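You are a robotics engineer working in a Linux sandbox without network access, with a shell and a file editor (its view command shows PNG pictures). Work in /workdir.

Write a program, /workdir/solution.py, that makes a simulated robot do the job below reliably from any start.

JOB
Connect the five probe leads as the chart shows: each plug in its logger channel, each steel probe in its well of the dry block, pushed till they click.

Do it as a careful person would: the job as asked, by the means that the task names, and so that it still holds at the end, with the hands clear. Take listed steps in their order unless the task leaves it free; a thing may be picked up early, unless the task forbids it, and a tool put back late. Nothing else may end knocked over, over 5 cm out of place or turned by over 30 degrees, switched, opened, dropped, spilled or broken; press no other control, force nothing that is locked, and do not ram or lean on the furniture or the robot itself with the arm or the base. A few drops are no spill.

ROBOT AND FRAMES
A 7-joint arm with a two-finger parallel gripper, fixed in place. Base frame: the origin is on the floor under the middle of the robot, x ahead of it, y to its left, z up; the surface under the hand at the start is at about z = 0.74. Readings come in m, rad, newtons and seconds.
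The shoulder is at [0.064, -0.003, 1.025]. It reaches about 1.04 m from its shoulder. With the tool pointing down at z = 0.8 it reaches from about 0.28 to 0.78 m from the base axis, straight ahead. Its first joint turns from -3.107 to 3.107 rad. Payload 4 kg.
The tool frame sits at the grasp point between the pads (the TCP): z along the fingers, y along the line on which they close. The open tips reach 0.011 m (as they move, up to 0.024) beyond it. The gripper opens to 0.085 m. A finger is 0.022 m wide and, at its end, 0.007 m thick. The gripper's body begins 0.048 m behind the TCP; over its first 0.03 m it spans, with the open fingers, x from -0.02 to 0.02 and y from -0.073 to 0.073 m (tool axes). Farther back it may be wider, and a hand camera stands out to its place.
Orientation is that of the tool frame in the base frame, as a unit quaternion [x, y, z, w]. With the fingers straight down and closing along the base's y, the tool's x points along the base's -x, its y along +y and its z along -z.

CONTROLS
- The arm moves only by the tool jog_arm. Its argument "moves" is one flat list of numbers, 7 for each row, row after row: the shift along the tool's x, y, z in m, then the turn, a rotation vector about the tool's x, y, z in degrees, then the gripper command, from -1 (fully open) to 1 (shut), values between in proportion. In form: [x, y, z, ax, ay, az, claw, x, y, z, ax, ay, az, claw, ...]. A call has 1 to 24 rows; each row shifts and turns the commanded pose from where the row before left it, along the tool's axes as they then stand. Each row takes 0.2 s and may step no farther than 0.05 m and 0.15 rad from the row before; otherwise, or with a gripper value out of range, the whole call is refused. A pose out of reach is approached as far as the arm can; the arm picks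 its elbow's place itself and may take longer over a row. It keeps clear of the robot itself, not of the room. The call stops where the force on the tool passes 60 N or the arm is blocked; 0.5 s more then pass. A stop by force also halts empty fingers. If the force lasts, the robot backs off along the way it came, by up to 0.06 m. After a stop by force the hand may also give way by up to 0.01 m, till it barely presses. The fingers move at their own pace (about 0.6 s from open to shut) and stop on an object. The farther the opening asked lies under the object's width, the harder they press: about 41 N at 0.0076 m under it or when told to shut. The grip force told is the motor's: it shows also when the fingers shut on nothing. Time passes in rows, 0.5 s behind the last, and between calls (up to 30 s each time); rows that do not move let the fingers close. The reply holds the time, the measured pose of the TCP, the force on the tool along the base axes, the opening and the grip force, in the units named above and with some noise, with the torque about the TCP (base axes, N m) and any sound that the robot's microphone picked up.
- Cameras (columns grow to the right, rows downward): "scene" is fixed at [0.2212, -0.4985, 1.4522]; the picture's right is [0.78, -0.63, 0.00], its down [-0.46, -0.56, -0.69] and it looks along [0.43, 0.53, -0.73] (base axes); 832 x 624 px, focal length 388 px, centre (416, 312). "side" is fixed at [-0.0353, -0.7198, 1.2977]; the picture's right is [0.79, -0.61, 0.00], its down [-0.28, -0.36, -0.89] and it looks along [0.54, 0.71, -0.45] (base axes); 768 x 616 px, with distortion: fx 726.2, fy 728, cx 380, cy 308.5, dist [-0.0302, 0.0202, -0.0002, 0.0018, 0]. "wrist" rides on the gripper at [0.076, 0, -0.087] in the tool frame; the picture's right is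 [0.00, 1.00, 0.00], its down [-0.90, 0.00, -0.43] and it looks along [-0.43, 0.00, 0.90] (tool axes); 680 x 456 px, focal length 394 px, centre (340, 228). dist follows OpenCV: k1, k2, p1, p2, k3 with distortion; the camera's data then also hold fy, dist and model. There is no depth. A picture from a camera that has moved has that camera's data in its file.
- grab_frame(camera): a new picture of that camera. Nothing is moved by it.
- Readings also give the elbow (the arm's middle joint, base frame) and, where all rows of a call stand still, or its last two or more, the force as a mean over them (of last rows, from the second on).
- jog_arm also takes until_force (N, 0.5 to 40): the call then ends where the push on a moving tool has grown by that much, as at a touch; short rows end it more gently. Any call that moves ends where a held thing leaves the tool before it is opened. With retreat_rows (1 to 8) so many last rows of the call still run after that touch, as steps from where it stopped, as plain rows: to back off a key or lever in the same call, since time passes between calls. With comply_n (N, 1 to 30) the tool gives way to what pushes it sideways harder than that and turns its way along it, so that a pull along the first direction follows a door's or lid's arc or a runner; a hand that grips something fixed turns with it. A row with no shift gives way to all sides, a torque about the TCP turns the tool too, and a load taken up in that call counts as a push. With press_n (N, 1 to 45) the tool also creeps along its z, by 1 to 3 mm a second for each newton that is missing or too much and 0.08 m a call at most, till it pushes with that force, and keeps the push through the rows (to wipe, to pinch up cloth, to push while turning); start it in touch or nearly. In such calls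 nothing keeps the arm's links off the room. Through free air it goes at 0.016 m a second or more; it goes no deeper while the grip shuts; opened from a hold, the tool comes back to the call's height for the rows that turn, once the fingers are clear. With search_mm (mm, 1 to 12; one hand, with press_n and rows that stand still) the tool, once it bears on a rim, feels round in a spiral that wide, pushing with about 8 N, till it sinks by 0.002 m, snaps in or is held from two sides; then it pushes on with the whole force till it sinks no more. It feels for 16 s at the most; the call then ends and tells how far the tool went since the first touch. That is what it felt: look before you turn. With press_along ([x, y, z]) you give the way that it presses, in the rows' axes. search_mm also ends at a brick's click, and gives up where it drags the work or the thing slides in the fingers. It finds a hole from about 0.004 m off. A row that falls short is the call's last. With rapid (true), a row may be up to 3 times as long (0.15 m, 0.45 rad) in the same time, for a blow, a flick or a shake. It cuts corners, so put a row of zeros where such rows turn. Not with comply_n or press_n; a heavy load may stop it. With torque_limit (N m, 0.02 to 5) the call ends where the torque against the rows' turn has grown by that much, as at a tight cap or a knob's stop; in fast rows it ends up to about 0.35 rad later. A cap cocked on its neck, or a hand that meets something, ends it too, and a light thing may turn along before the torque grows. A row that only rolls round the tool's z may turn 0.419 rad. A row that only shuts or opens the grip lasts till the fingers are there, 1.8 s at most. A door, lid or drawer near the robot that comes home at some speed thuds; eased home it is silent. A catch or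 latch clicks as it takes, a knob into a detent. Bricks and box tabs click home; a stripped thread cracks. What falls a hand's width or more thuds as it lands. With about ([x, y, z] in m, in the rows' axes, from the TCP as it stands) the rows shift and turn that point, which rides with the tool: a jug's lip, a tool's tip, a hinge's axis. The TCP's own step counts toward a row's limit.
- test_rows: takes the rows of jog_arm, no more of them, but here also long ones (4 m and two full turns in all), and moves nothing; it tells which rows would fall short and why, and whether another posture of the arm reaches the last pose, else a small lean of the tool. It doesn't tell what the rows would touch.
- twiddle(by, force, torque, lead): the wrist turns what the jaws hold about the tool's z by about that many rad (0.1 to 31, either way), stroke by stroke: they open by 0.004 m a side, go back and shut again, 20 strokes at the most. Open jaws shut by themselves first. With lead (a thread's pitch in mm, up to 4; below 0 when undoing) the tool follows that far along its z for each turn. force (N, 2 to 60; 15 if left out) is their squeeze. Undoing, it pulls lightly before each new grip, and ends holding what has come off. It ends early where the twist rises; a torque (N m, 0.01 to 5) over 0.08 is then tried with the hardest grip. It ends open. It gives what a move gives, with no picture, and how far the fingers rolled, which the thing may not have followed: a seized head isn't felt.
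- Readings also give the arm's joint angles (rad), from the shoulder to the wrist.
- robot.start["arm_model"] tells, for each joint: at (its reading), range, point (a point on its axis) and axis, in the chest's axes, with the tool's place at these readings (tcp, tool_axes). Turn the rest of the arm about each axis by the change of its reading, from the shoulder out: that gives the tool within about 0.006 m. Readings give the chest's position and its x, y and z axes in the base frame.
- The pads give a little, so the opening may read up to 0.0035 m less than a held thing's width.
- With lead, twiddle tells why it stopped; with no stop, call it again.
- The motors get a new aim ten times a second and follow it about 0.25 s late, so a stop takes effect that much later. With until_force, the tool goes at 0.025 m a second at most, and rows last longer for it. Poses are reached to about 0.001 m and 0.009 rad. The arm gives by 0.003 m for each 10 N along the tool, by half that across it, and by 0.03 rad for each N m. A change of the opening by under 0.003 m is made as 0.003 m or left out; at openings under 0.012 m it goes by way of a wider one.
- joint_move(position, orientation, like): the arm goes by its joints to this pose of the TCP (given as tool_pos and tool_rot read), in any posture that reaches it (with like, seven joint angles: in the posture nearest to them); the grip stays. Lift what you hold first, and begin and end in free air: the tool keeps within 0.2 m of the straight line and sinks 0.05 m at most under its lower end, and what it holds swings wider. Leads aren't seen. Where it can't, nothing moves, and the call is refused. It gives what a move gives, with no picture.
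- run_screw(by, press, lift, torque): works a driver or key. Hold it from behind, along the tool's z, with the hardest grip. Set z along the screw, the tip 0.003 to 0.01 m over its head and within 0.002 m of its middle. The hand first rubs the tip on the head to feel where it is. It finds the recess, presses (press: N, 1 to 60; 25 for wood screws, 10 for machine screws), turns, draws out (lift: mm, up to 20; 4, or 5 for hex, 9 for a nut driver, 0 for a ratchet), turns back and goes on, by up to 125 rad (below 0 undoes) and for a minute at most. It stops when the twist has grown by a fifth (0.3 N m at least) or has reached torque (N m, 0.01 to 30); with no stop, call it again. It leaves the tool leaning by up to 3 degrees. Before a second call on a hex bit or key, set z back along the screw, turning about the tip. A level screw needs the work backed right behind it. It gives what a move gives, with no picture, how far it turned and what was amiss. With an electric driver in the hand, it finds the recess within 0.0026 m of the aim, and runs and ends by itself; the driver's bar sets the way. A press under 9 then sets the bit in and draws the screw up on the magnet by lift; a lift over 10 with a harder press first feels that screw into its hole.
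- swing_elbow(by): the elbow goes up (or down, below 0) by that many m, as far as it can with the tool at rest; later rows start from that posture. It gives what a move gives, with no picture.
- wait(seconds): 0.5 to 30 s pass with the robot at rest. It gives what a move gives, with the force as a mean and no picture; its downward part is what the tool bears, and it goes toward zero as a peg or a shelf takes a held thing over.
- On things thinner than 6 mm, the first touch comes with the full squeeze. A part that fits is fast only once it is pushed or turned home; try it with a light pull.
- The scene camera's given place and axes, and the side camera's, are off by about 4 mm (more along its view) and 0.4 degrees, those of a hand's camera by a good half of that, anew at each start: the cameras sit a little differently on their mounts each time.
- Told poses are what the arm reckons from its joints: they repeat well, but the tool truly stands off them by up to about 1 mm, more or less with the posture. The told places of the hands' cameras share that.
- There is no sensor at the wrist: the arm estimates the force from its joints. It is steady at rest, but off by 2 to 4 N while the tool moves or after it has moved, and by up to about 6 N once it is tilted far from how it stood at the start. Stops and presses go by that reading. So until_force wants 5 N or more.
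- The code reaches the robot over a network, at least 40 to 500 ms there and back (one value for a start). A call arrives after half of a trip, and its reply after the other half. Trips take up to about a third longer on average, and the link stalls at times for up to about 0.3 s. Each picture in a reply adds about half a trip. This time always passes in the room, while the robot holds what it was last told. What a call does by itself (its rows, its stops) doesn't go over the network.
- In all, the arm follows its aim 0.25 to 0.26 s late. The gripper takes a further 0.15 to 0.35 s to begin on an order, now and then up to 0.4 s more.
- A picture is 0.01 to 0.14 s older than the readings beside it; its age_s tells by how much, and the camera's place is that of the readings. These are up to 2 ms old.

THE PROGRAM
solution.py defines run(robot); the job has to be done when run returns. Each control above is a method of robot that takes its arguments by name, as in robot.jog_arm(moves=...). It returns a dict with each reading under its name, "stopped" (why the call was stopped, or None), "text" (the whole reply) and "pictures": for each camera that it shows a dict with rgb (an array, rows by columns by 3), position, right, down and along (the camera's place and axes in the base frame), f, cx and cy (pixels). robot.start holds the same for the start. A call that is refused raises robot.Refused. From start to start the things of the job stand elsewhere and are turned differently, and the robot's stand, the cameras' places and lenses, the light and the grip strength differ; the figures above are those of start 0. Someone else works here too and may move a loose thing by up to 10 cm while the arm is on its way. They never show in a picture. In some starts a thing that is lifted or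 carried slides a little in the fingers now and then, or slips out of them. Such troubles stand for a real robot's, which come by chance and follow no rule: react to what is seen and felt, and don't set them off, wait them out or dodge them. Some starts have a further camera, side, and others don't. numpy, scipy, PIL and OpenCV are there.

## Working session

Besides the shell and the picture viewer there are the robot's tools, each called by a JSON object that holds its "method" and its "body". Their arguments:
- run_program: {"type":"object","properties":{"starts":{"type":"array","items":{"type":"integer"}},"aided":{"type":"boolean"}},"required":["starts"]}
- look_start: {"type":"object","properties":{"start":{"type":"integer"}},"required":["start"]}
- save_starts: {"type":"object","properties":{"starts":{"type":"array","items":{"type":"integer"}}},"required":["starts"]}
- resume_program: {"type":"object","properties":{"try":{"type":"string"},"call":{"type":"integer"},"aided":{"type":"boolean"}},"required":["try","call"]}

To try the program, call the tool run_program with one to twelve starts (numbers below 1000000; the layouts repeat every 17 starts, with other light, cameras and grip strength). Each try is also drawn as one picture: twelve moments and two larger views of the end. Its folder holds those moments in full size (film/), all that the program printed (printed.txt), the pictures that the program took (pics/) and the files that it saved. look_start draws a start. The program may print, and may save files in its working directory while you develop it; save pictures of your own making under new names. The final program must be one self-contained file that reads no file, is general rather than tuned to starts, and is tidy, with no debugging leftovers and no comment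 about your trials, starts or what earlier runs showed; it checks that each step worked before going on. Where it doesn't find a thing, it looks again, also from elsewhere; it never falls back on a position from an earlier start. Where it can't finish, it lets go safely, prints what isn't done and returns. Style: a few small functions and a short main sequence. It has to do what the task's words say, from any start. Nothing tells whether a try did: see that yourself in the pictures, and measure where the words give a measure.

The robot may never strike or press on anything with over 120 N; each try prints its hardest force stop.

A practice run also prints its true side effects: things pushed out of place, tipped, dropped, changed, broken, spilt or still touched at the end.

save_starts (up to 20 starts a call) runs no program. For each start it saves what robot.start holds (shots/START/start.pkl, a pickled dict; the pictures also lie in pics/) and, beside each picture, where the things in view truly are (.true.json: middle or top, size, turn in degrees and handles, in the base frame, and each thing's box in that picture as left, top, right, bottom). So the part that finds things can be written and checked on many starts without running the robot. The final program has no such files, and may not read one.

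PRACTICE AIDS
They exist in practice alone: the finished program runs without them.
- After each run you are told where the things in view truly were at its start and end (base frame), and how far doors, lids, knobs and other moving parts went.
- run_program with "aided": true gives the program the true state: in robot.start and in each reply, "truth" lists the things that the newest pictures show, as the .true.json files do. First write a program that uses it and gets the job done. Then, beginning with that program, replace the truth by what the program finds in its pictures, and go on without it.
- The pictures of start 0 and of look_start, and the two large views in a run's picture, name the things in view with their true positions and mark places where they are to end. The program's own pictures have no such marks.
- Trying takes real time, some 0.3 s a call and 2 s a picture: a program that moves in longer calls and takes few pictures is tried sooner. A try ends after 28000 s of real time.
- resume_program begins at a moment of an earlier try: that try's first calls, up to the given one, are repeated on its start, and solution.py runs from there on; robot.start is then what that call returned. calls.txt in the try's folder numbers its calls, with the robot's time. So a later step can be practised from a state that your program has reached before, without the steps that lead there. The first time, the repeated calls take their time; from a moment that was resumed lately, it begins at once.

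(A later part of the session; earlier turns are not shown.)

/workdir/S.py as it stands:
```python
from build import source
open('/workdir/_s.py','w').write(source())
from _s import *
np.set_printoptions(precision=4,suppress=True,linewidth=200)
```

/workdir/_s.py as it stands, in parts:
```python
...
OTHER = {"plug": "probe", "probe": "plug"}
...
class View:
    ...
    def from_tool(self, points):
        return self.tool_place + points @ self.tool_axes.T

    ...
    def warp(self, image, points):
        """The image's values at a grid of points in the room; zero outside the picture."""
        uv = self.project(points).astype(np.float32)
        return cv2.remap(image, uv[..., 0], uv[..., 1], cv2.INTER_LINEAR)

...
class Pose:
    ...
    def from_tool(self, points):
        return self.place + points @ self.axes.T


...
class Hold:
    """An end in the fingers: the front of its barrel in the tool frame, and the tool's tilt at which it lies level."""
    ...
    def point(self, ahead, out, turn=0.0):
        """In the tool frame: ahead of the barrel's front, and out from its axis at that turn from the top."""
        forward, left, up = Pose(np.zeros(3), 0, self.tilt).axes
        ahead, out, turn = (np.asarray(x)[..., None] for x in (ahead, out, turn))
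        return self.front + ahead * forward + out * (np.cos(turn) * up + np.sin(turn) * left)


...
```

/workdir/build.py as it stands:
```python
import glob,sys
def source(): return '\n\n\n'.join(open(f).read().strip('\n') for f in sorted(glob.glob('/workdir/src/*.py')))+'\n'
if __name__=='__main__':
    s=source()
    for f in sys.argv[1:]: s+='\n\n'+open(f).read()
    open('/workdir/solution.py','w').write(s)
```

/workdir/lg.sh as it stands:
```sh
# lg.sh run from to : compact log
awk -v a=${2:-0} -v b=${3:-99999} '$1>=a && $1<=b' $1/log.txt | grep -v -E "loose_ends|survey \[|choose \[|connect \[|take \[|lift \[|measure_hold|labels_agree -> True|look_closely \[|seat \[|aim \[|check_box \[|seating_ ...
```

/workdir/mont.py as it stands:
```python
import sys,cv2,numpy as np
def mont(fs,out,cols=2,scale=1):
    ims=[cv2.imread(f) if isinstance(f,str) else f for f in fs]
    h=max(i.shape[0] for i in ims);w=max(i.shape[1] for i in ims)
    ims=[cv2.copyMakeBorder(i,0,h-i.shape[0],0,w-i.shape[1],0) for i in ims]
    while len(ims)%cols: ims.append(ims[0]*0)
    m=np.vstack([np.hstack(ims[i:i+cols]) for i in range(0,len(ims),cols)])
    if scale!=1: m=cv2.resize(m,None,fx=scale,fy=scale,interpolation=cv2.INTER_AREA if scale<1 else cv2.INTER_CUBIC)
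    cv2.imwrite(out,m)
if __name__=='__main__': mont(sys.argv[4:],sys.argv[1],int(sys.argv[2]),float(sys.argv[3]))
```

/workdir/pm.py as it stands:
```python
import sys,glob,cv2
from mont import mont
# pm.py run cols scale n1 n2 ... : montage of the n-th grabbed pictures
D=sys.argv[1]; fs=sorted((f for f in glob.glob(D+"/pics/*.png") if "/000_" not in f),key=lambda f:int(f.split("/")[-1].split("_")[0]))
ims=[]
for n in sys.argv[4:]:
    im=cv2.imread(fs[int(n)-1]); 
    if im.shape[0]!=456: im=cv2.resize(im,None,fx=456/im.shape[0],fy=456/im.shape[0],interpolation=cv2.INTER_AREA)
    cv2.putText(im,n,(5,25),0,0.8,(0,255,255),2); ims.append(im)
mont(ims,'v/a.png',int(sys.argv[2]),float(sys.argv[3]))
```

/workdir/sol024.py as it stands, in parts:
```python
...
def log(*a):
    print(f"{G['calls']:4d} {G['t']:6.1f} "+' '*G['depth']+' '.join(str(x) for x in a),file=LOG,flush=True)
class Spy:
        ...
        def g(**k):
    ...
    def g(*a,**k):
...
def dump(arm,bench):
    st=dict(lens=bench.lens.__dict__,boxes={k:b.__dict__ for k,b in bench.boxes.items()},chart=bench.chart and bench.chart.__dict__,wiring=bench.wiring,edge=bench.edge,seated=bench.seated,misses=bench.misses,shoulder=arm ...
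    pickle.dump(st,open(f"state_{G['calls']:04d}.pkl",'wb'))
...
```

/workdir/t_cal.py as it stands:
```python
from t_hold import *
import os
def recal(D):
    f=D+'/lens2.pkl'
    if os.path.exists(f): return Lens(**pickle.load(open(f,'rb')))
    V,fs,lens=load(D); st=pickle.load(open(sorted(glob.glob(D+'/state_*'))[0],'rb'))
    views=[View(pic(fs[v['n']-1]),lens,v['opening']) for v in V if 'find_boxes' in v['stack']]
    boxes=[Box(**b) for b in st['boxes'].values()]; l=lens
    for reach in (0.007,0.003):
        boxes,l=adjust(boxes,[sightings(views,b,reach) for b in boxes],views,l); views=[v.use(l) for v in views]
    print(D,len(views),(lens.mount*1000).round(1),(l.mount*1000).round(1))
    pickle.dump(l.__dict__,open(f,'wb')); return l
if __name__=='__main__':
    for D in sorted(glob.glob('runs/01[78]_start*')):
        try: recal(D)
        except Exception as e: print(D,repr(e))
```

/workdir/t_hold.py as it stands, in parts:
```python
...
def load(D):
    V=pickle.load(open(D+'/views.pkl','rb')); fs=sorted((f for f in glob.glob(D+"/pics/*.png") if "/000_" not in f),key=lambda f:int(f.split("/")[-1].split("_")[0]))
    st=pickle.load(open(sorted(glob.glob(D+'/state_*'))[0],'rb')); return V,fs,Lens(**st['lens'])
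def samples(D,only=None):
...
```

```bash
cd /workdir && W=200 bash lg.sh runs/024_start23 430 540 | grep -v "^ *[0-9]* *[0-9.]* *\. " | head -60
```

```text
 432 875.6 view 99 P([0.7919 0.0383 0.8779] y-5.85 t0.14 r-0.00) q3,7 0.707 -2.541
 432 875.6 look_closely -> G(E(blue [0.7888 0.0363] y3.57 q1888) P([0.7908 0.0373 0.7663] y-5.86 t0.14 r0.00) direct=False c3.67)
 436 885.6 take -> G(E(blue [0.7888 0.0363] y3.57 q1888) P([0.7907 0.0363 0.767 ] y-5.86 t0.14 r0.01) direct=False c3.67)
 437 887.2 lift -> H(blue plug [0.0195 0. 0.0174] t0.145)
 437 887.2 set_down [ G(E(blue [0.7888 0.0363] y3.57 q1888) P([0.7907 0.0363 0.767 ] y-5.86 t0.14 r0.01) direct=False c3.67) [0.8056 0.0005 0.747 ]]
 437 887.2 carry_tethered [ [0.8056 0.0005 0.747 ] P([ 0.6345 -0.0415 0.909 ] y-6.05 t0.14 r0.01)]
 441 902.3 set_down -> [ 0.6345 -0.0415 0.74 ]
 441 902.3 connect -> [blue [ 0.6345 -0.0415 0.74 ]]
 444 906.6 view 100 P([ 0.6219 -0.0467 1.0101] y-5.95 t0.00 r0.00) q3,7 0.841 -2.386
 444 906.6 OPT blue [(3.0, 1, 814)]
 444 906.6 choose -> [G(E(blue [ 0.6281 -0.0422] y4.15 q815) P([ 0.6323 -0.0357 0.7663] y-2.14 t0.14 r0.00) direct=True c0.00) [ 0.6281 -0.0422 0.747 ]]
 449 919.1 view 101 P([ 0.632 -0.0357 0.8766] y-2.14 t0.14 r-0.00) q3,7 0.08 0.998
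 449 919.1 look_closely -> G(E(blue [ 0.6282 -0.0431] y4.15 q2031) P([ 0.6323 -0.0366 0.7663] y-2.14 t0.14 r0.00) direct=True c0.00)
 452 928.5 take -> G(E(blue [ 0.6282 -0.0431] y4.15 q2031) P([ 0.6325 -0.0367 0.7664] y-2.13 t0.14 r-0.00) direct=True c0.00)
 455 931.2 view 102 P([ 0.6324 -0.0365 0.7956] y-2.13 t0.14 r-0.00) q3,7 0.07 0.983
 455 931.2 long_pin_edges -> 0.009908389
 457 933.4 view 103 P([ 0.6324 -0.0368 0.8274] y-2.13 t0.14 r-0.00) q3,7 0.066 0.988
 457 933.4 long_pin_edges -> 0.14561756
 459 935.7 view 104 P([ 0.6327 -0.037 0.8669] y-2.13 t0.14 r-0.00) q3,7 0.089 1.009
 459 935.7 long_pin_edges -> 0.21540457
 459 935.7 TRUE plug WRONG KIND tip true-est [-0.7 0.1 -0.5] pitch true 0.0 est 0.0 dyaw 0.2
 459 935.7 lift -> H(blue probe [-0.0197 -0. 0.0224] t0.142)
 459 935.7 landing_spot -> [ 0.6336 -0.0556 0.74 ]
 459 935.7 carry_hanging [ H(blue probe [-0.0197 -0. 0.0224] t0.142) [ 0.6281 -0.0422 0.747 ] [ 0.6336 -0.0556 0.74 ]]
 466 958.9 scene 105 seat
 467 958.9 view 106 P([0.4544 0.0999 0.9162] y-5.65 t0.15 r-0.00) q3,7 0.522 -2.396
 467 958.9 aim -> [0.4925 0.1527 0.782 ]
 470 965.4 view 107 P([0.4313 0.1072 0.8026] y-5.64 t0.14 r0.01) q3,7 0.311 -2.155
 470 965.4 TRUE plug WRONG KIND tip true-est [-1.2 0.5 -0.1] pitch true 0.0 est -0.3 dyaw 0.4
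 470 965.4 line_up -> P([0.4736 0.139 0.8013] y-5.64 t0.15 r0.00)
 470 965.4 enter [ P([0.4736 0.139 0.8013] y-5.64 t0.15 r0.00) 0.0400]
 475 973.5 enter -> True
 491 995.0 push_home -> False
 491 995.0 draw_out [ P([0.4736 0.139 0.8013] y-5.64 t0.15 r0.00) 0.0400]
 510 1020.4 draw_out -> True
 511 1022.0 !! seat the blue probe did not click into its socket
 511 1022.0 set_down [ G(E(blue [ 0.6282 -0.0431] y4.15 q2031) P([ 0.6325 -0.0367 0.7664] y-2.13 t0.14 r-0.00) direct=True c0.00) [ 0.6336 -0.0556 0.74 ]]
 511 1022.0 carry_tethered [ [ 0.6336 -0.0556 0.74 ] P([ 0.6646 -0.0152 0.9084] y-5.36 t0.14 r-0.00)]
 515 1037.8 set_down -> [ 0.6646 -0.0152 0.74 ]
 515 1037.8 !! connect the blue probe did not click into its socket
 519 1045.3 view 108 P([0.4215 0.3309 0.989 ] y-5.14 t0.00 r0.00) q3,7 0.468 -2.548
 522 1050.8 view 109 P([0.5169 0.1218 0.9891] y-5.62 t-0.01 r0.00) q3,7 0.621 -2.487
 522 1050.8 box moved probe [0.6 1.5] -0.67
 522 1050.8 comb [ blue probe]
 533 1079.2 view 110 P([0.7583 0.0102 1.0477] y-5.86 t0.18 r-0.07) q3,7 0.621 -2.588
 535 1082.1 view 111 P([ 0.6005 -0.0822 1.0507] y-6.02 t-0.00 r-0.00) q3,7 0.695 -2.464
 537 1085.8 view 112 P([0.3767 0.1419 1.0494] y-5.44 t-0.00 r-0.00) q3,7 0.51 -2.648
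 539 1089.6 view 113 P([0.1953 0.3999 1.0509] y-4.62 t0.00 r-0.00) q3,7 0.168 -2.672
```

```bash
cd /workdir && python3 pm.py runs/024_start23 3 0.9 102 103 104 106 107 105
```

```text
(no output)
```

View /workdir/v/a.png

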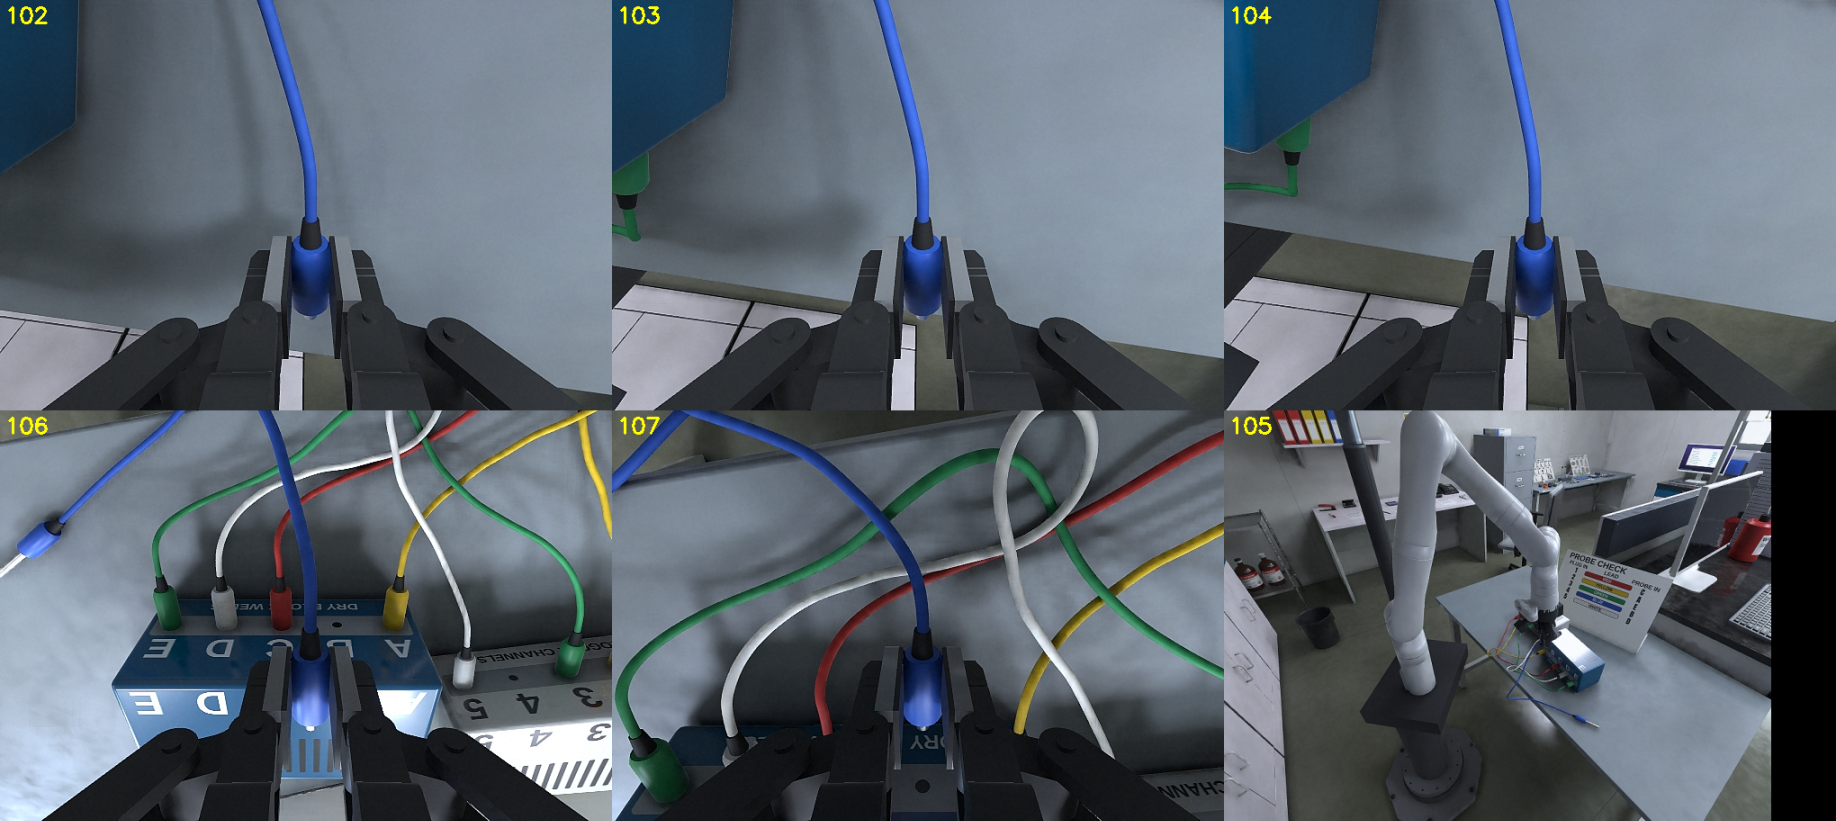

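```bash
cd /workdir && cat t_kind5.py; cat pv.py; python3 - <<'E'
import glob,re
rows=[]
for D in sorted(glob.glob('runs/02[34]_*')+glob.glob('runs/018_*')):
    e=[]
    for l in open(D+'/log.txt'):
        if 'long_pin_edges ->' in l: e.append(float(l.split('->')[1]))
        elif 'TRUE' in l and len(e)==3:
            rows.append((l.split('TRUE')[1].split()[0],sorted(e),D)); e=[]
        elif 'lift ->' in l: e=[]
for k in('plug','probe'):
    r=[x for x in rows if x[0]==k]
    print(k,len(r))
    for j,n in enumerate(('min','med','max')):
        v=sorted(x[1][j] for x in r); print(n,[round(x,3) for x in (v[-8:] if k=='plug' else v[:8])])
E
```

```text
from S import *
import pickle,itertools
data=[d for d in pickle.load(open('kind.pkl','rb')) if d['st']=='lift']
def edges(im,off,a=30,b=62,k=3):
    light=np.log(im[a:b]+off)
    return np.linalg.norm(np.median(light[:,k:]-light[:,:-k],axis=0),axis=1)
def s_min(im): e=edges(im,60); return min(e[9:14].max(),e[29:33].max())
def s_geo(im): e=edges(im,60); return np.sqrt(e[9:14].max()*e[29:33].max())
def s_geo4(im): e=edges(im,60,k=4); return np.sqrt(e[9:13].max()*e[28:33].max())
def s_mean(im): e=edges(im,60); return e[9:33].mean()
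def s_half(im): e=edges(im,60); return min(e[9:21].max(),e[21:33].max())
def s_band(im):
    l=np.log(im[30:62]+60); l=cv2.blur(l,(3,1))
    out=(l[:,7:10].mean(axis=1,keepdims=True)*np.linspace(1,0,19)[None,:,None]+l[:,35:38].mean(axis=1,keepdims=True)*np.linspace(0,1,19)[None,:,None])
    return np.linalg.norm(np.median(l[:,13:32]-out,axis=0),axis=1).mean()
def s_band2(im):
    l=np.log(im[30:62]+60); l=cv2.blur(l,(3,1))
    a=np.linalg.norm(np.median(l[:,13:32]-l[:,8:9],axis=0),axis=1); b=np.linalg.norm(np.median(l[:,13:32]-l[:,36:37],axis=0),axis=1)
    return np.minimum(a,b).max()
groups=[]
for d in data:
    if groups and groups[-1][-1]['D']==d['D'] and d['n']-groups[-1][-1]['n']==1: groups[-1].append(d)
    else: groups.append([d])
groups=[g for g in groups if len(g)==3]
for f in (s_min,s_geo,s_geo4,s_mean,s_half,s_band,s_band2):
    S={k:sorted(f(d['im']) for d in data if d['kind']==k) for k in OTHER}
    M={k:sorted(np.median([f(d['im']) for d in g]) for g in groups if g[0]['kind']==k) for k in OTHER}
    print(f.__name__,'single plug',np.round(S['plug'][-5:],3),'probe',np.round(S['probe'][:5],3),'| median plug',np.round(M['plug'][-3:],3),'probe',np.round(M['probe'][:3],3))
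from S import *
import json,glob,pickle
def pic(f):
    j=json.load(open(f.replace('.png','.json'))); j={k:(np.array(v) if isinstance(v,list) else v) for k,v in j.items()}
    j['rgb']=cv2.imread(f)[...,::-1]; return j
def wrist(D): return sorted(glob.glob(D+'/pics/*wrist.png'))
def tri(obs):
    A=np.zeros((3,3));b=np.zeros(3)
    for v,uv in obs:
        r=unit(v.ray(uv)); M=np.eye(3)-np.outer(r,r); A+=M; b+=M@v.place
    return np.linalg.solve(A,b)
plug 65
min [0.021, 0.021, 0.022, 0.023, 0.023, 0.026, 0.052, 0.053]
med [0.029, 0.03, 0.036, 0.045, 0.053, 0.053, 0.07, 0.146]
max [0.047, 0.051, 0.053, 0.072, 0.077, 0.098, 0.102, 0.215]
probe 97
min [0.014, 0.017, 0.017, 0.019, 0.046, 0.053, 0.056, 0.057]
med [0.018, 0.018, 0.027, 0.033, 0.056, 0.071, 0.078, 0.09]
max [0.022, 0.023, 0.034, 0.069, 0.12, 0.14, 0.163, 0.165]
```

```bash
cd /workdir && grep -l "kind.pkl" *.py; cat t_kind2.py | head -50; cat S.py; cat t_cov3.py | head -30
```

```text
t_kind3.py
t_kind4.py
t_kind5.py
from t_hold import *
from mont import mont
ims=[]
for D in sorted(glob.glob('runs/018_start*')):
    try: V,fs,lens=load(D)
    except Exception: continue
    n=0
    for v,w,P,k,T in samples(D,'lift'):
        if k[1]=='probe':
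            s=3; im=cv2.resize(np.uint8(w.rgb[200:456,290:390,::-1]),None,fx=s,fy=s,interpolation=cv2.INTER_CUBIC)
            for a in (0.016,0.03):
              for o in (-0.003,0.003,-0.0054,0.0054):
                u=(w.project(w.from_tool(T.point(a,o,np.pi/2)))-[290,200]+0.5)*s
                cv2.circle(im,tuple(np.int32(u)),2,(0,255,255),-1)
            for a in (-0.03,0):
              for o in (-0.007,0.007):
                u=(w.project(w.from_tool(T.point(a,o,np.pi/2)))-[290,200]+0.5)*s
                cv2.circle(im,tuple(np.int32(u)),2,(255,0,255),-1)
            cv2.putText(im,f"{D[-2:]} {v['n']}",(2,15),0,0.5,(0,255,255),1); ims.append(im); print(D,lens.mount.round(4)); break
mont(ims,'v/a.png',6,0.9)
from build import source
open('/workdir/_s.py','w').write(source())
from _s import *
np.set_printoptions(precision=4,suppress=True,linewidth=200)
from pv import *
import sys
from mont import mont
def load(D,k=0):
    V=pickle.load(open(D+'/views.pkl','rb')); fs=sorted(f for f in glob.glob(D+'/pics/*.png') if '/000_' not in f)
    st=pickle.load(open(sorted(glob.glob(D+'/state_*.pkl'))[k],'rb')); b=Bench(); b.boxes={k:Box(**x) for k,x in st['boxes'].items()}; b.wiring=st['wiring']; b.seated=st['seated']; b.lens=Lens(**st['lens']); b.chart=Chart(**st['chart']); b.edge=st['edge']
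    b.views=[View(pic(fs[n-1]),b.lens,0.085) for n in st['views']]; return b,st
def pair(bench,views,colour,upper):
    shifts = [np.int32(np.round(gap * heading(turn)[:2])) for turn in np.arange(8) * np.pi / 8 for gap in (4, 7, 10)]
    count = 0
    for view in views:
        own, other = view.mask(colour) * view.clear_of(bench.solids()), np.maximum(view.mask(upper) - view.mask(colour), 0)
        between = np.max([np.minimum(np.roll(own, s, (0, 1)), np.roll(own, -s, (0, 1))) for s in shifts], axis=0)
        count += bench.on_table(view.on_level(np.argwhere(between * other > 0.25)[:, ::-1], TABLE)).sum()
    return count
def top(b):
    P=grid(b.at(0,0.04),-left_of(b.facing),-heading(b.facing),0.62,0.25,0.0016)
    return np.uint8(np.nan_to_num(np.dstack([top_view(b,b.views,lambda v:v.rgb[...,i],P) for i in(2,1,0)])))
if __name__=='__main__':
  ims=[]
  for D in sys.argv[1:]:
    b,st=load(D); C={(a,u):pair(b,b.views,a,u) for a in COLOURS for u in COLOURS if a!=u}
    print(D[-7:],' '.join(f'{u[0]}/{a[0]}:{C[a,u]}-{C[u,a]}' for a,u in C if C[a,u]>3 and C[a,u]>=C[u,a]))
    im=top(b).copy(); cv2.putText(im,D[-7:],(5,25),0,0.7,(0,255,255),2); ims.append(im)
  mont(ims,'v/a.png',2,1.0)
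```

```bash
cd /workdir && cat t_kind3.py t_hold.py
```

```text
from t_cal import *
data=[]
for D in sorted(glob.glob('runs/01[78]_start*')):
    try: l=recal(D)
    except Exception: continue
    for v,w,P,k,T in samples(D):
        w.use(l); st=' '.join(v['stack'])
        st='lift' if ('lift' in st or 'pick_up' in st) else 'aim' if 'aim' in st else 'line'
        H=Hold(*k,np.array([-0.0198,0,0.0223]),0.14 if st!='lift' else P.tilt)
        if np.linalg.norm(T.front-H.front)>0.008: continue
        pts=w.from_tool(H.point(np.arange(0.0,0.05,0.0005)[:,None],np.arange(-22,23)*0.0003,np.pi/2))
        data.append(dict(D=D[5:],n=v['n'],call=v['call'],st=st,kind=k[1],col=k[0],im=w.warp(w.rgb,pts),pitch=np.degrees(H.tilt-T.tilt)))
pickle.dump(data,open('kind.pkl','wb')); print(len(data))
from pv import *
import sys,re
def load(D):
    V=pickle.load(open(D+'/views.pkl','rb')); fs=sorted((f for f in glob.glob(D+"/pics/*.png") if "/000_" not in f),key=lambda f:int(f.split("/")[-1].split("_")[0]))
    st=pickle.load(open(sorted(glob.glob(D+'/state_*'))[0],'rb')); return V,fs,Lens(**st['lens'])
def samples(D,only=None):
    V,fs,lens=load(D)
    for v in V:
        if not 0.012<v['opening']<0.017: continue
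        if only and only not in ' '.join(v['stack']): continue
        w=View(pic(fs[v['n']-1]),lens,v['opening']); P=Pose.of(w.tool_place,w.tool_axes,0)
        c=[(np.linalg.norm(np.array(t['centre'])-P.from_tool(np.array([-0.01,0,0.02]))),k,t) for k,t in v['truth'].items() if 'plug' in k or k.endswith('probe')]
        if not c or min(c,key=lambda x:x[0])[0]>0.025: continue
        _,k,t=min(c,key=lambda x:x[0]); pitch=np.radians(t['tilt']-90)
        front=np.array(t['centre'])+heading(P.yaw,pitch)*(0.015 if 'plug' in k else 0)
        yield v,w,P,k.split(),Hold(*k.split(),(front-P.place)@P.axes*[1,0,1],P.tilt-pitch)
if __name__=='__main__':
  R=[]
  for D in sys.argv[1:]:
    for v,w,P,k,T in samples(D):
        H=measure_hold(w,Hold(*k,np.array([-0.0198,0,0.0223]),0.14)); L=PIN_LENGTH[k[1]]
        res=w.rows-w.project(w.from_tool(T.point(*np.array(RIMS).T)))[:,1]
        e=Pose(np.zeros(3),0,0.14).axes@(H.point(L,0)-T.point(L,0))*1000
        so='enter' in ' '.join(v['stack'])
        R.append([so,*res,e[0],e[2],np.degrees(T.tilt-H.tilt)])
        print(v['n'],k,'SO' if so else '  ','true pitch %.0f'%np.degrees(0.14-T.tilt),'row res',res.round(1),'tip err x,z',e[[0,2]].round(1),'pitch err %.1f'%R[-1][-1])
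  R=np.array(R); print(np.median(R,axis=0),np.median(np.abs(R-np.median(R,axis=0)),axis=0)*1.48)
```

```bash
cd /workdir && cat > t_kind6.py <<'E'
from t_hold import *
data=[]
for D in sorted(glob.glob('runs/02[34]_start*')):
    if D.endswith('024_start22'): continue
    for v,w,P,k,T in samples(D):
        st=' '.join(v['stack'])
        st='lift' if ('lift' in st) else 'aim' if 'aim' in st else 'line'
        H=Hold(*k,np.array([-0.0198,0,0.0223]),0.14 if st!='lift' else P.tilt)
        if st=='lift': H=replace(T,tilt=P.tilt)
        pts=w.from_tool(H.point(np.arange(0.0,0.05,0.0005)[:,None],np.arange(-22,23)*0.0003,np.pi/2))
        data.append(dict(D=D[5:],n=v['n'],call=v['call'],st=st,kind=k[1],col=k[0],im=w.warp(w.rgb,pts),pitch=np.degrees(H.tilt-T.tilt)))
pickle.dump(data,open('kind2.pkl','wb')); print(len(data))
E
python3 t_kind6.py && cat > t_kind7.py <<'E'
from S import *
import pickle
data=pickle.load(open('kind2.pkl','rb'))+pickle.load(open('kind.pkl','rb'))
def edges(im,off=60,a=30,b=62,k=4):
    light=np.log(im[a:b]+off)
    e=np.linalg.norm(np.median(light[:,k:]-light[:,:-k],axis=0),axis=1); return e[9:13].max(),e[28:32].max()
def geo(im): return np.sqrt(np.prod(edges(im)))
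def mn(im): return min(edges(im))
def cap(c):
    def f(im): return np.sqrt(np.prod(np.minimum(edges(im),c)))
    f.__name__=f'cap{c}'; return f
groups=[]
for d in data:
    if d['st']!='lift': continue
    if groups and groups[-1][-1]['D']==d['D'] and d['n']-groups[-1][-1]['n']==1: groups[-1].append(d)
    else: groups.append([d])
groups=[g for g in groups if len(g)==3]
for f in (geo,mn,cap(0.1),cap(0.15),cap(0.25)):
    print(f.__name__)
    for st in('lift','aim','line'):
        S={k:np.sort([f(d['im']) for d in data if d['kind']==k and d['st']==st]) for k in OTHER}
        print('  ',st,len(S['plug']),'plug',np.round(S['plug'][-5:],3),len(S['probe']),'probe',np.round(S['probe'][:5],3))
    for n,h in(('med',np.median),('min',np.min),('gm',lambda x:np.exp(np.mean(np.log(x))))):
        M={k:sorted(h([f(d['im']) for d in g]) for g in groups if g[0]['kind']==k) for k in OTHER}
        print('  ',n,len(M['plug']),'plug',np.round(M['plug'][-4:],3),len(M['probe']),'probe',np.round(M['probe'][:4],3))
E
python3 t_kind7.py
```

```text
637
geo
   lift 235 plug [0.088 0.115 0.135 0.147 0.217] 320 probe [0.038 0.07  0.072 0.074 0.075]
   aim 187 plug [1.118 1.136 1.159 1.194 1.271] 188 probe [0.187 0.287 0.299 0.315 0.337]
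   line 206 plug [0.078 0.078 0.118 0.134 0.312] 228 probe [0.032 0.085 0.323 0.332 0.339]
   med 63 plug [0.027 0.031 0.032 0.135] 94 probe [0.075 0.116 0.14  0.141]
   min 63 plug [0.017 0.017 0.021 0.027] 94 probe [0.038 0.07  0.074 0.097]
   gm 63 plug [0.028 0.029 0.03  0.066] 94 probe [0.103 0.131 0.137 0.139]
mn
   lift 235 plug [0.03  0.03  0.036 0.038 0.121] 320 probe [0.018 0.028 0.031 0.043 0.045]
   aim 187 plug [1.024 1.033 1.069 1.123 1.229] 188 probe [0.054 0.109 0.135 0.168 0.169]
   line 206 plug [0.064 0.072 0.078 0.096 0.113] 228 probe [0.032 0.063 0.153 0.185 0.222]
   med 63 plug [0.02  0.02  0.024 0.027] 94 probe [0.059 0.061 0.08  0.082]
   min 63 plug [0.012 0.014 0.02  0.023] 94 probe [0.018 0.028 0.043 0.045]
   gm 63 plug [0.017 0.018 0.023 0.026] 94 probe [0.063 0.069 0.07  0.09 ]
cap0.1
   lift 235 plug [0.039 0.046 0.06  0.061 0.1  ] 320 probe [0.038 0.053 0.056 0.066 0.067]
   aim 187 plug [0.1 0.1 0.1 0.1 0.1] 188 probe [0.073 0.1   0.1   0.1   0.1  ]
   line 206 plug [0.075 0.076 0.078 0.098 0.1  ] 228 probe [0.032 0.079 0.1   0.1   0.1  ]
   med 63 plug [0.027 0.029 0.031 0.032] 94 probe [0.075 0.078 0.089 0.09 ]
   min 63 plug [0.017 0.017 0.021 0.027] 94 probe [0.038 0.053 0.066 0.067]
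   gm 63 plug [0.023 0.023 0.028 0.03 ] 94 probe [0.072 0.08  0.081 0.081]
cap0.15
   lift 235 plug [0.039 0.056 0.073 0.075 0.135] 320 probe [0.038 0.065 0.068 0.07  0.074]
   aim 187 plug [0.15 0.15 0.15 0.15 0.15] 188 probe [0.09  0.128 0.142 0.15  0.15 ]
   line 206 plug [0.078 0.078 0.085 0.12  0.13 ] 228 probe [0.032 0.085 0.15  0.15  0.15 ]
   med 63 plug [0.027 0.031 0.032 0.035] 94 probe [0.075 0.096 0.11  0.111]
   min 63 plug [0.017 0.017 0.021 0.027] 94 probe [0.038 0.065 0.07  0.074]
   gm 63 plug [0.025 0.027 0.028 0.03 ] 94 probe [0.087 0.094 0.097 0.102]
cap0.25
   lift 235 plug [0.046 0.072 0.08  0.094 0.147] 320 probe [0.038 0.07  0.072 0.074 0.075]
   aim 187 plug [0.25 0.25 0.25 0.25 0.25] 188 probe [0.116 0.165 0.184 0.205 0.206]
   line 206 plug [0.078 0.078 0.11  0.134 0.168] 228 probe [0.032 0.085 0.195 0.215 0.236]
   med 63 plug [0.027 0.031 0.032 0.046] 94 probe [0.075 0.116 0.124 0.14 ]
   min 63 plug [0.017 0.017 0.021 0.027] 94 probe [0.038 0.07  0.074 0.084]
   gm 63 plug [0.027 0.028 0.03  0.032] 94 probe [0.099 0.111 0.126 0.128]
```

```bash
cd /workdir && ls -d runs/026*; for D in runs/026*; do echo $D; grep -E "WELL|twist|plain" $D/log.txt | sed -E 's/ +/ /g' | cut -c1-130 | head -22; done | head -90; grep -h "line_up ->" runs/02[34]_*/log.txt | sed -E 's/.* r(-?[0-9.]+)\).*/\1/' | sort -n | uniq -c
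```

```text
runs/026_start17
runs/026_start21
runs/026_start24
runs/026_start17
 74 127.3 WELL probe [-28.4 -0.2 0.2] F [-2.2 -0.6 -0.4] M [-0.07 -0.16 -0.1 ] roll 0.00 0.0144 
 75 129.7 twist7 [-22. -0.1 0.2] F [-6. -2.4 -1.2] M [-0.1 0.1 -0.09] roll 0.00 0.0144 
 76 132.2 twist7 [-19.1 0.3 -0.1] F [-6.6 -2.5 -2.5] M [-0. -0.01 0. ] roll 0.01 0.0144 
 77 134.6 twist7 [-15.9 -0.2 -0.2] F [-7.3 -3. -1.8] M [ 0.19 0.09 -0.09] roll 0.01 0.0144 
 78 137.1 twist7 [-15. -0. -0.4] F [-6.5 -2.1 -2.1] M [ 0.01 0.18 -0.14] roll 0.01 0.0144 
 79 139.5 twist8.5 [-14.1 0.1 -0.3] F [-8.3 -2.2 -1.9] M [-0.14 0.41 -0.1 ] roll 0.01 0.0144 
 80 142.0 twist10.0 [-13.2 -0.3 -0.5] F [-7.2 -2.7 -0.9] M [-0.16 0.63 -0.1 ] roll 0.01 0.0144 
 81 144.4 twist11.5 [-12. -0.1 -0.6] F [-13.8 -1.8 0.3] M [-0.15 -0.06 -0.1 ] roll 0.01 0.0144 
 82 146.9 twist11.5 [-10.2 -0. -0.5] F [-10.8 -1.9 -0.1] M [-0.22 0.35 -0.03] roll 0.00 0.0144 
 83 149.3 twist11.5 [-8.1 -0.1 -0.5] F [-9.6 -2.9 -4.1] M [-0.11 0.13 -0.19] roll 0.01 0.0144 
 84 151.8 twist11.5 [-6.3 -0.2 -0.8] F [-10.2 -3. -3.1] M [ 0.1 0.18 -0.12] roll 0.01 0.0144 
 85 154.2 twist11.5 [-4.2 -0.4 -0.9] F [-11.6 -3.5 -1.1] M [-0. 0.41 -0.32] roll 0.02 0.0144 
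 86 156.7 twist11.5 [-2.1 -0.2 -0.9] F [-12.6 -2.6 -2. ] M [-0.03 0.18 -0.13] roll 0.01 0.0144 
 87 159.1 twist11.5 [-0.1 -0.3 -0.8] F [-11.2 -3.1 -2.1] M [-0.16 0.33 -0.11] roll 0.01 0.0144 
 88 161.6 twist11.5 [ 2.1 -0.3 -0.7] F [-10.8 -3.9 -4.3] M [0.08 0.22 0.1 ] roll 0.01 0.0144 
 89 164.1 twist11.5 [ 4.1 -0.2 -0.4] F [-9.8 -2.2 -1.5] M [-0.15 0.56 -0.12] roll 0.01 0.0144 snap 
 90 166.6 twist11.5 [ 4.3 -0.4 -0.5] F [-11. -6.1 -2.8] M [0.39 0.51 0. ] roll 0.01 0.0144 
 91 169.0 twist11.5 [ 4.3 -0.2 -0.6] F [-11.8 -3.8 -3.4] M [-0.07 0.32 -0.28] roll 0.01 0.0144 
 123 201.8 WELL probe [-28.9 -0.2 -0.4] F [-1.7 -0.5 0.4] M [ 0.03 -0.05 -0.2 ] roll -0.00 0.0144 
 124 202.8 plain [-24.7 0. -0.6] F [-1.6 -2. -1. ] M [ 0.12 -0.1 -0.13] roll -0.00 0.0144 
 125 203.8 plain [-23. -0.3 -0.3] F [-5.8 -1.3 0.9] M [ 0.01 -0.14 -0.22] roll -0.00 0.0144 
 126 204.8 plain [-21.5 -0.2 -0.5] F [-10.4 -1.6 2.1] M [-0.09 -0.12 -0.24] roll -0.00 0.0144 
runs/026_start21
 74 136.2 WELL probe [-29.3 -0.4 -0.5] F [-0.1 0.1 -1.6] M [-0.12 -0.04 -0.04] roll -0.01 0.0144 
 75 138.7 twist7 [-16.5 -0.5 -0.3] F [-3.1 -0.7 0.2] M [-0.01 0.07 0.03] roll -0.01 0.0144 
 76 141.1 twist7 [-12.8 -0.2 -0.3] F [-8.4 -0.7 1.6] M [ 0.11 0.04 -0.02] roll -0.00 0.0144 
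 77 143.6 twist7 [-10.6 -0.2 -0.1] F [-4.9 0. 0.1] M [ 0.07 0.26 -0.02] roll 0.00 0.0144 
 78 146.0 twist7 [-8.5 -0.3 -0.2] F [-5.3 -0. 0.2] M [ 0.07 0.21 -0.01] roll -0.00 0.0144 
 79 148.4 twist7 [-6.2 -0.1 -0.7] F [-5.6 -0.3 0.9] M [-0.06 0.1 -0.22] roll -0.00 0.0144 
 80 150.9 twist7 [-4. -0.2 -0.3] F [-7.4 0.7 1.3] M [-0.08 0.11 0.02] roll 0.00 0.0144 
 81 153.3 twist7 [-1.6 -0.3 -0.3] F [-6.4 0.6 0.8] M [0.14 0.01 0.07] roll 0.00 0.0144 
 82 155.8 twist7 [ 0.4 -0.2 -0.4] F [-6.8 -0.7 0.4] M [-0.09 0.23 0. ] roll 0.00 0.0144 
 83 158.2 twist7 [ 2.3 -0.4 -0.5] F [-6.5 -1.1 -0.9] M [ 0.14 0.17 -0.05] roll -0.00 0.0144 snap 
 84 160.6 twist7 [ 2.4 -0.4 -0.5] F [-6.9 -0.8 -0.8] M [ 0.01 0.23 -0.01] roll -0.00 0.0144 
 85 163.1 twist7 [ 2.4 -0.2 -0.6] F [-6.5 -0.6 -1.3] M [-0.01 0.19 -0.12] roll -0.01 0.0144 
 114 193.3 WELL probe [-28.9 0.8 -0.3] F [-1.3 -1.7 -1.6] M [ 0.14 -0.08 -0.05] roll -0.00 0.0144 
 115 194.2 plain [-24.3 -0.2 -0.2] F [-1.3 -2. 0.5] M [ 0.07 -0.04 -0.14] roll 0.00 0.0144 
 116 195.2 plain [-22.3 0.1 0.5] F [-3.2 -3.7 -1.3] M [ 0.25 0.02 -0.16] roll 0.00 0.0144 
 117 196.2 plain [-18. 0.1 0.2] F [-5.1 -1.4 -2.6] M [-0.01 -0.09 -0.17] roll -0.01 0.0144 
 118 197.1 plain [-15.5 0. 0.1] F [-7.4 -2.2 -1.2] M [ 0.09 -0.01 -0.19] roll -0.00 0.0144 
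 119 198.1 plain [-14.1 0.2 0.5] F [-11.3 -2.2 0.4] M [ 0.06 -0.09 -0.2 ] roll -0.00 0.0144 
 120 199.0 plain [-9.9 -0.3 0.1] F [-9.6 -2.8 -0.8] M [ 0.18 0.18 -0.12] roll 0.00 0.0144 
 121 200.0 plain [-5.6 0.2 -0.2] F [-9.3 -1.6 -2.2] M [ 0.05 0.1 -0.12] roll 0.00 0.0144 
 122 200.9 plain [-2.2 -0.1 -0.1] F [-9.9 -2.2 -1.5] M [ 0.02 0.22 -0.13] roll 0.00 0.0144 
 123 201.9 plain [ 1.7 -0.2 0.1] F [-11.3 -3. -0.4] M [ 0.13 0.03 -0.12] roll -0.00 0.0144 snap 
runs/026_start24
 76 157.1 WELL probe [-29.1 -0.3 -0.1] F [-1.4 -1.2 0.1] M [-0.11 -0.26 -0.08] roll -0.00 0.0144 
 77 159.7 twist7 [-23.3 -0.6 -0.9] F [-6.4 -1.3 1.8] M [-0.04 0.1 0.07] roll 0.00 0.0144 
 78 162.4 twist7 [-21.7 -0.6 -1. ] F [-6.6 -0.9 -0.4] M [-0.11 -0.06 0.06] roll 0.00 0.0144 
 79 165.0 twist7 [-19.9 -0.6 -0.6] F [-7.5 -0.4 0.6] M [-0.12 -0.02 -0.05] roll -0.00 0.0144 
 80 167.9 twist7 [-18.1 -0.3 -0.8] F [-5.7 -1.6 -0.8] M [-0.2 -0.09 0.1 ] roll -0.00 0.0144 
 81 170.5 twist7 [-16.6 -0.8 -0.6] F [-5.8 -2.7 -0.9] M [ 0.1 0.04 -0.06] roll 0.00 0.0144 
 82 173.2 twist7 [-15.6 -0.2 -0.2] F [-5.6 -1.9 1.8] M [-0.18 0.04 0.08] roll 0.00 0.0144 
 83 175.8 twist7 [-14.8 -0.4 -0.1] F [-6.6 -2.3 -0.5] M [-0.15 -0.03 0.1 ] roll -0.00 0.0144 
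 84 178.5 twist8.5 [-13.8 -0.5 -0.4] F [-8.9 -1.7 1.3] M [ 0.01 -0.16 -0.02] roll -0.00 0.0144 
 85 181.2 twist10.0 [-13. -0.7 -0.6] F [-10. -2. 3.1] M [-0.08 0.14 0.02] roll 0.00 0.0144 
 86 183.9 twist11.5 [-12.1 -0.7 -0.6] F [-12.2 -2.3 1.9] M [-0.25 0.17 0.1 ] roll 0.01 0.0144 
 87 186.5 twist13.0 [-10.6 -0.7 -0.8] F [-11.4 -2.6 2.1] M [0.14 0.16 0.12] roll 0.00 0.0144 
 88 189.2 twist13.0 [-9. -0.7 -0.5] F [-12.4 -2.5 1.2] M [ 0.1 0.04 -0.06] roll 0.00 0.0144 
 89 191.8 twist13.0 [-7.4 -0.6 -0.6] F [-12.8 -2.6 1.6] M [-0.28 0.13 0.09] roll 0.00 0.0144 
 90 194.5 twist13.0 [-6. -0.7 -0.6] F [-12.3 -2.2 0.9] M [-0.11 0.11 0.16] roll 0.01 0.0144 
 91 197.1 twist13.0 [-4.5 -0.7 -0.8] F [-10.4 -2.8 0.2] M [-0.01 0.18 0.07] roll -0.00 0.0144 
 92 199.8 twist13.0 [-3. -0.8 -0.6] F [-12.1 -0.8 1.4] M [-0.22 -0.04 -0.12] roll 0.01 0.0144 
 93 202.4 twist13.0 [-1.6 -0.4 -0.5] F [-11.8 -2.7 0.9] M [-0.28 -0.01 0.02] roll 0.00 0.0144 
 94 205.1 twist13.0 [ 0.4 -0.6 -0.9] F [-12.9 -2.5 1.3] M [-0.3 0.28 0.14] roll 0.00 0.0144 
 95 207.7 twist13.0 [ 1.7 -0.8 -0.8] F [-12.4 -2.1 0.2] M [-0.18 0.07 0.09] roll 0.00 0.0144 
 96 210.4 twist13.0 [ 3.3 -0.6 -0.8] F [-10.2 -2.4 1.6] M [-0.1 0.36 0.03] roll 0.00 0.0144 
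 97 213.0 twist13.0 [ 6.5 -0.9 -0.3] F [-11.3 -0.7 1.8] M [-0.31 0.11 0.03] roll 0.00 0.0144 snap 
      7 -0.45
      1 -0.40
      1 -0.35
      5 -0.30
      2 -0.25
      2 -0.15
    262 0.00
      4 0.10
      4 0.15
      2 0.20
      1 0.45
```

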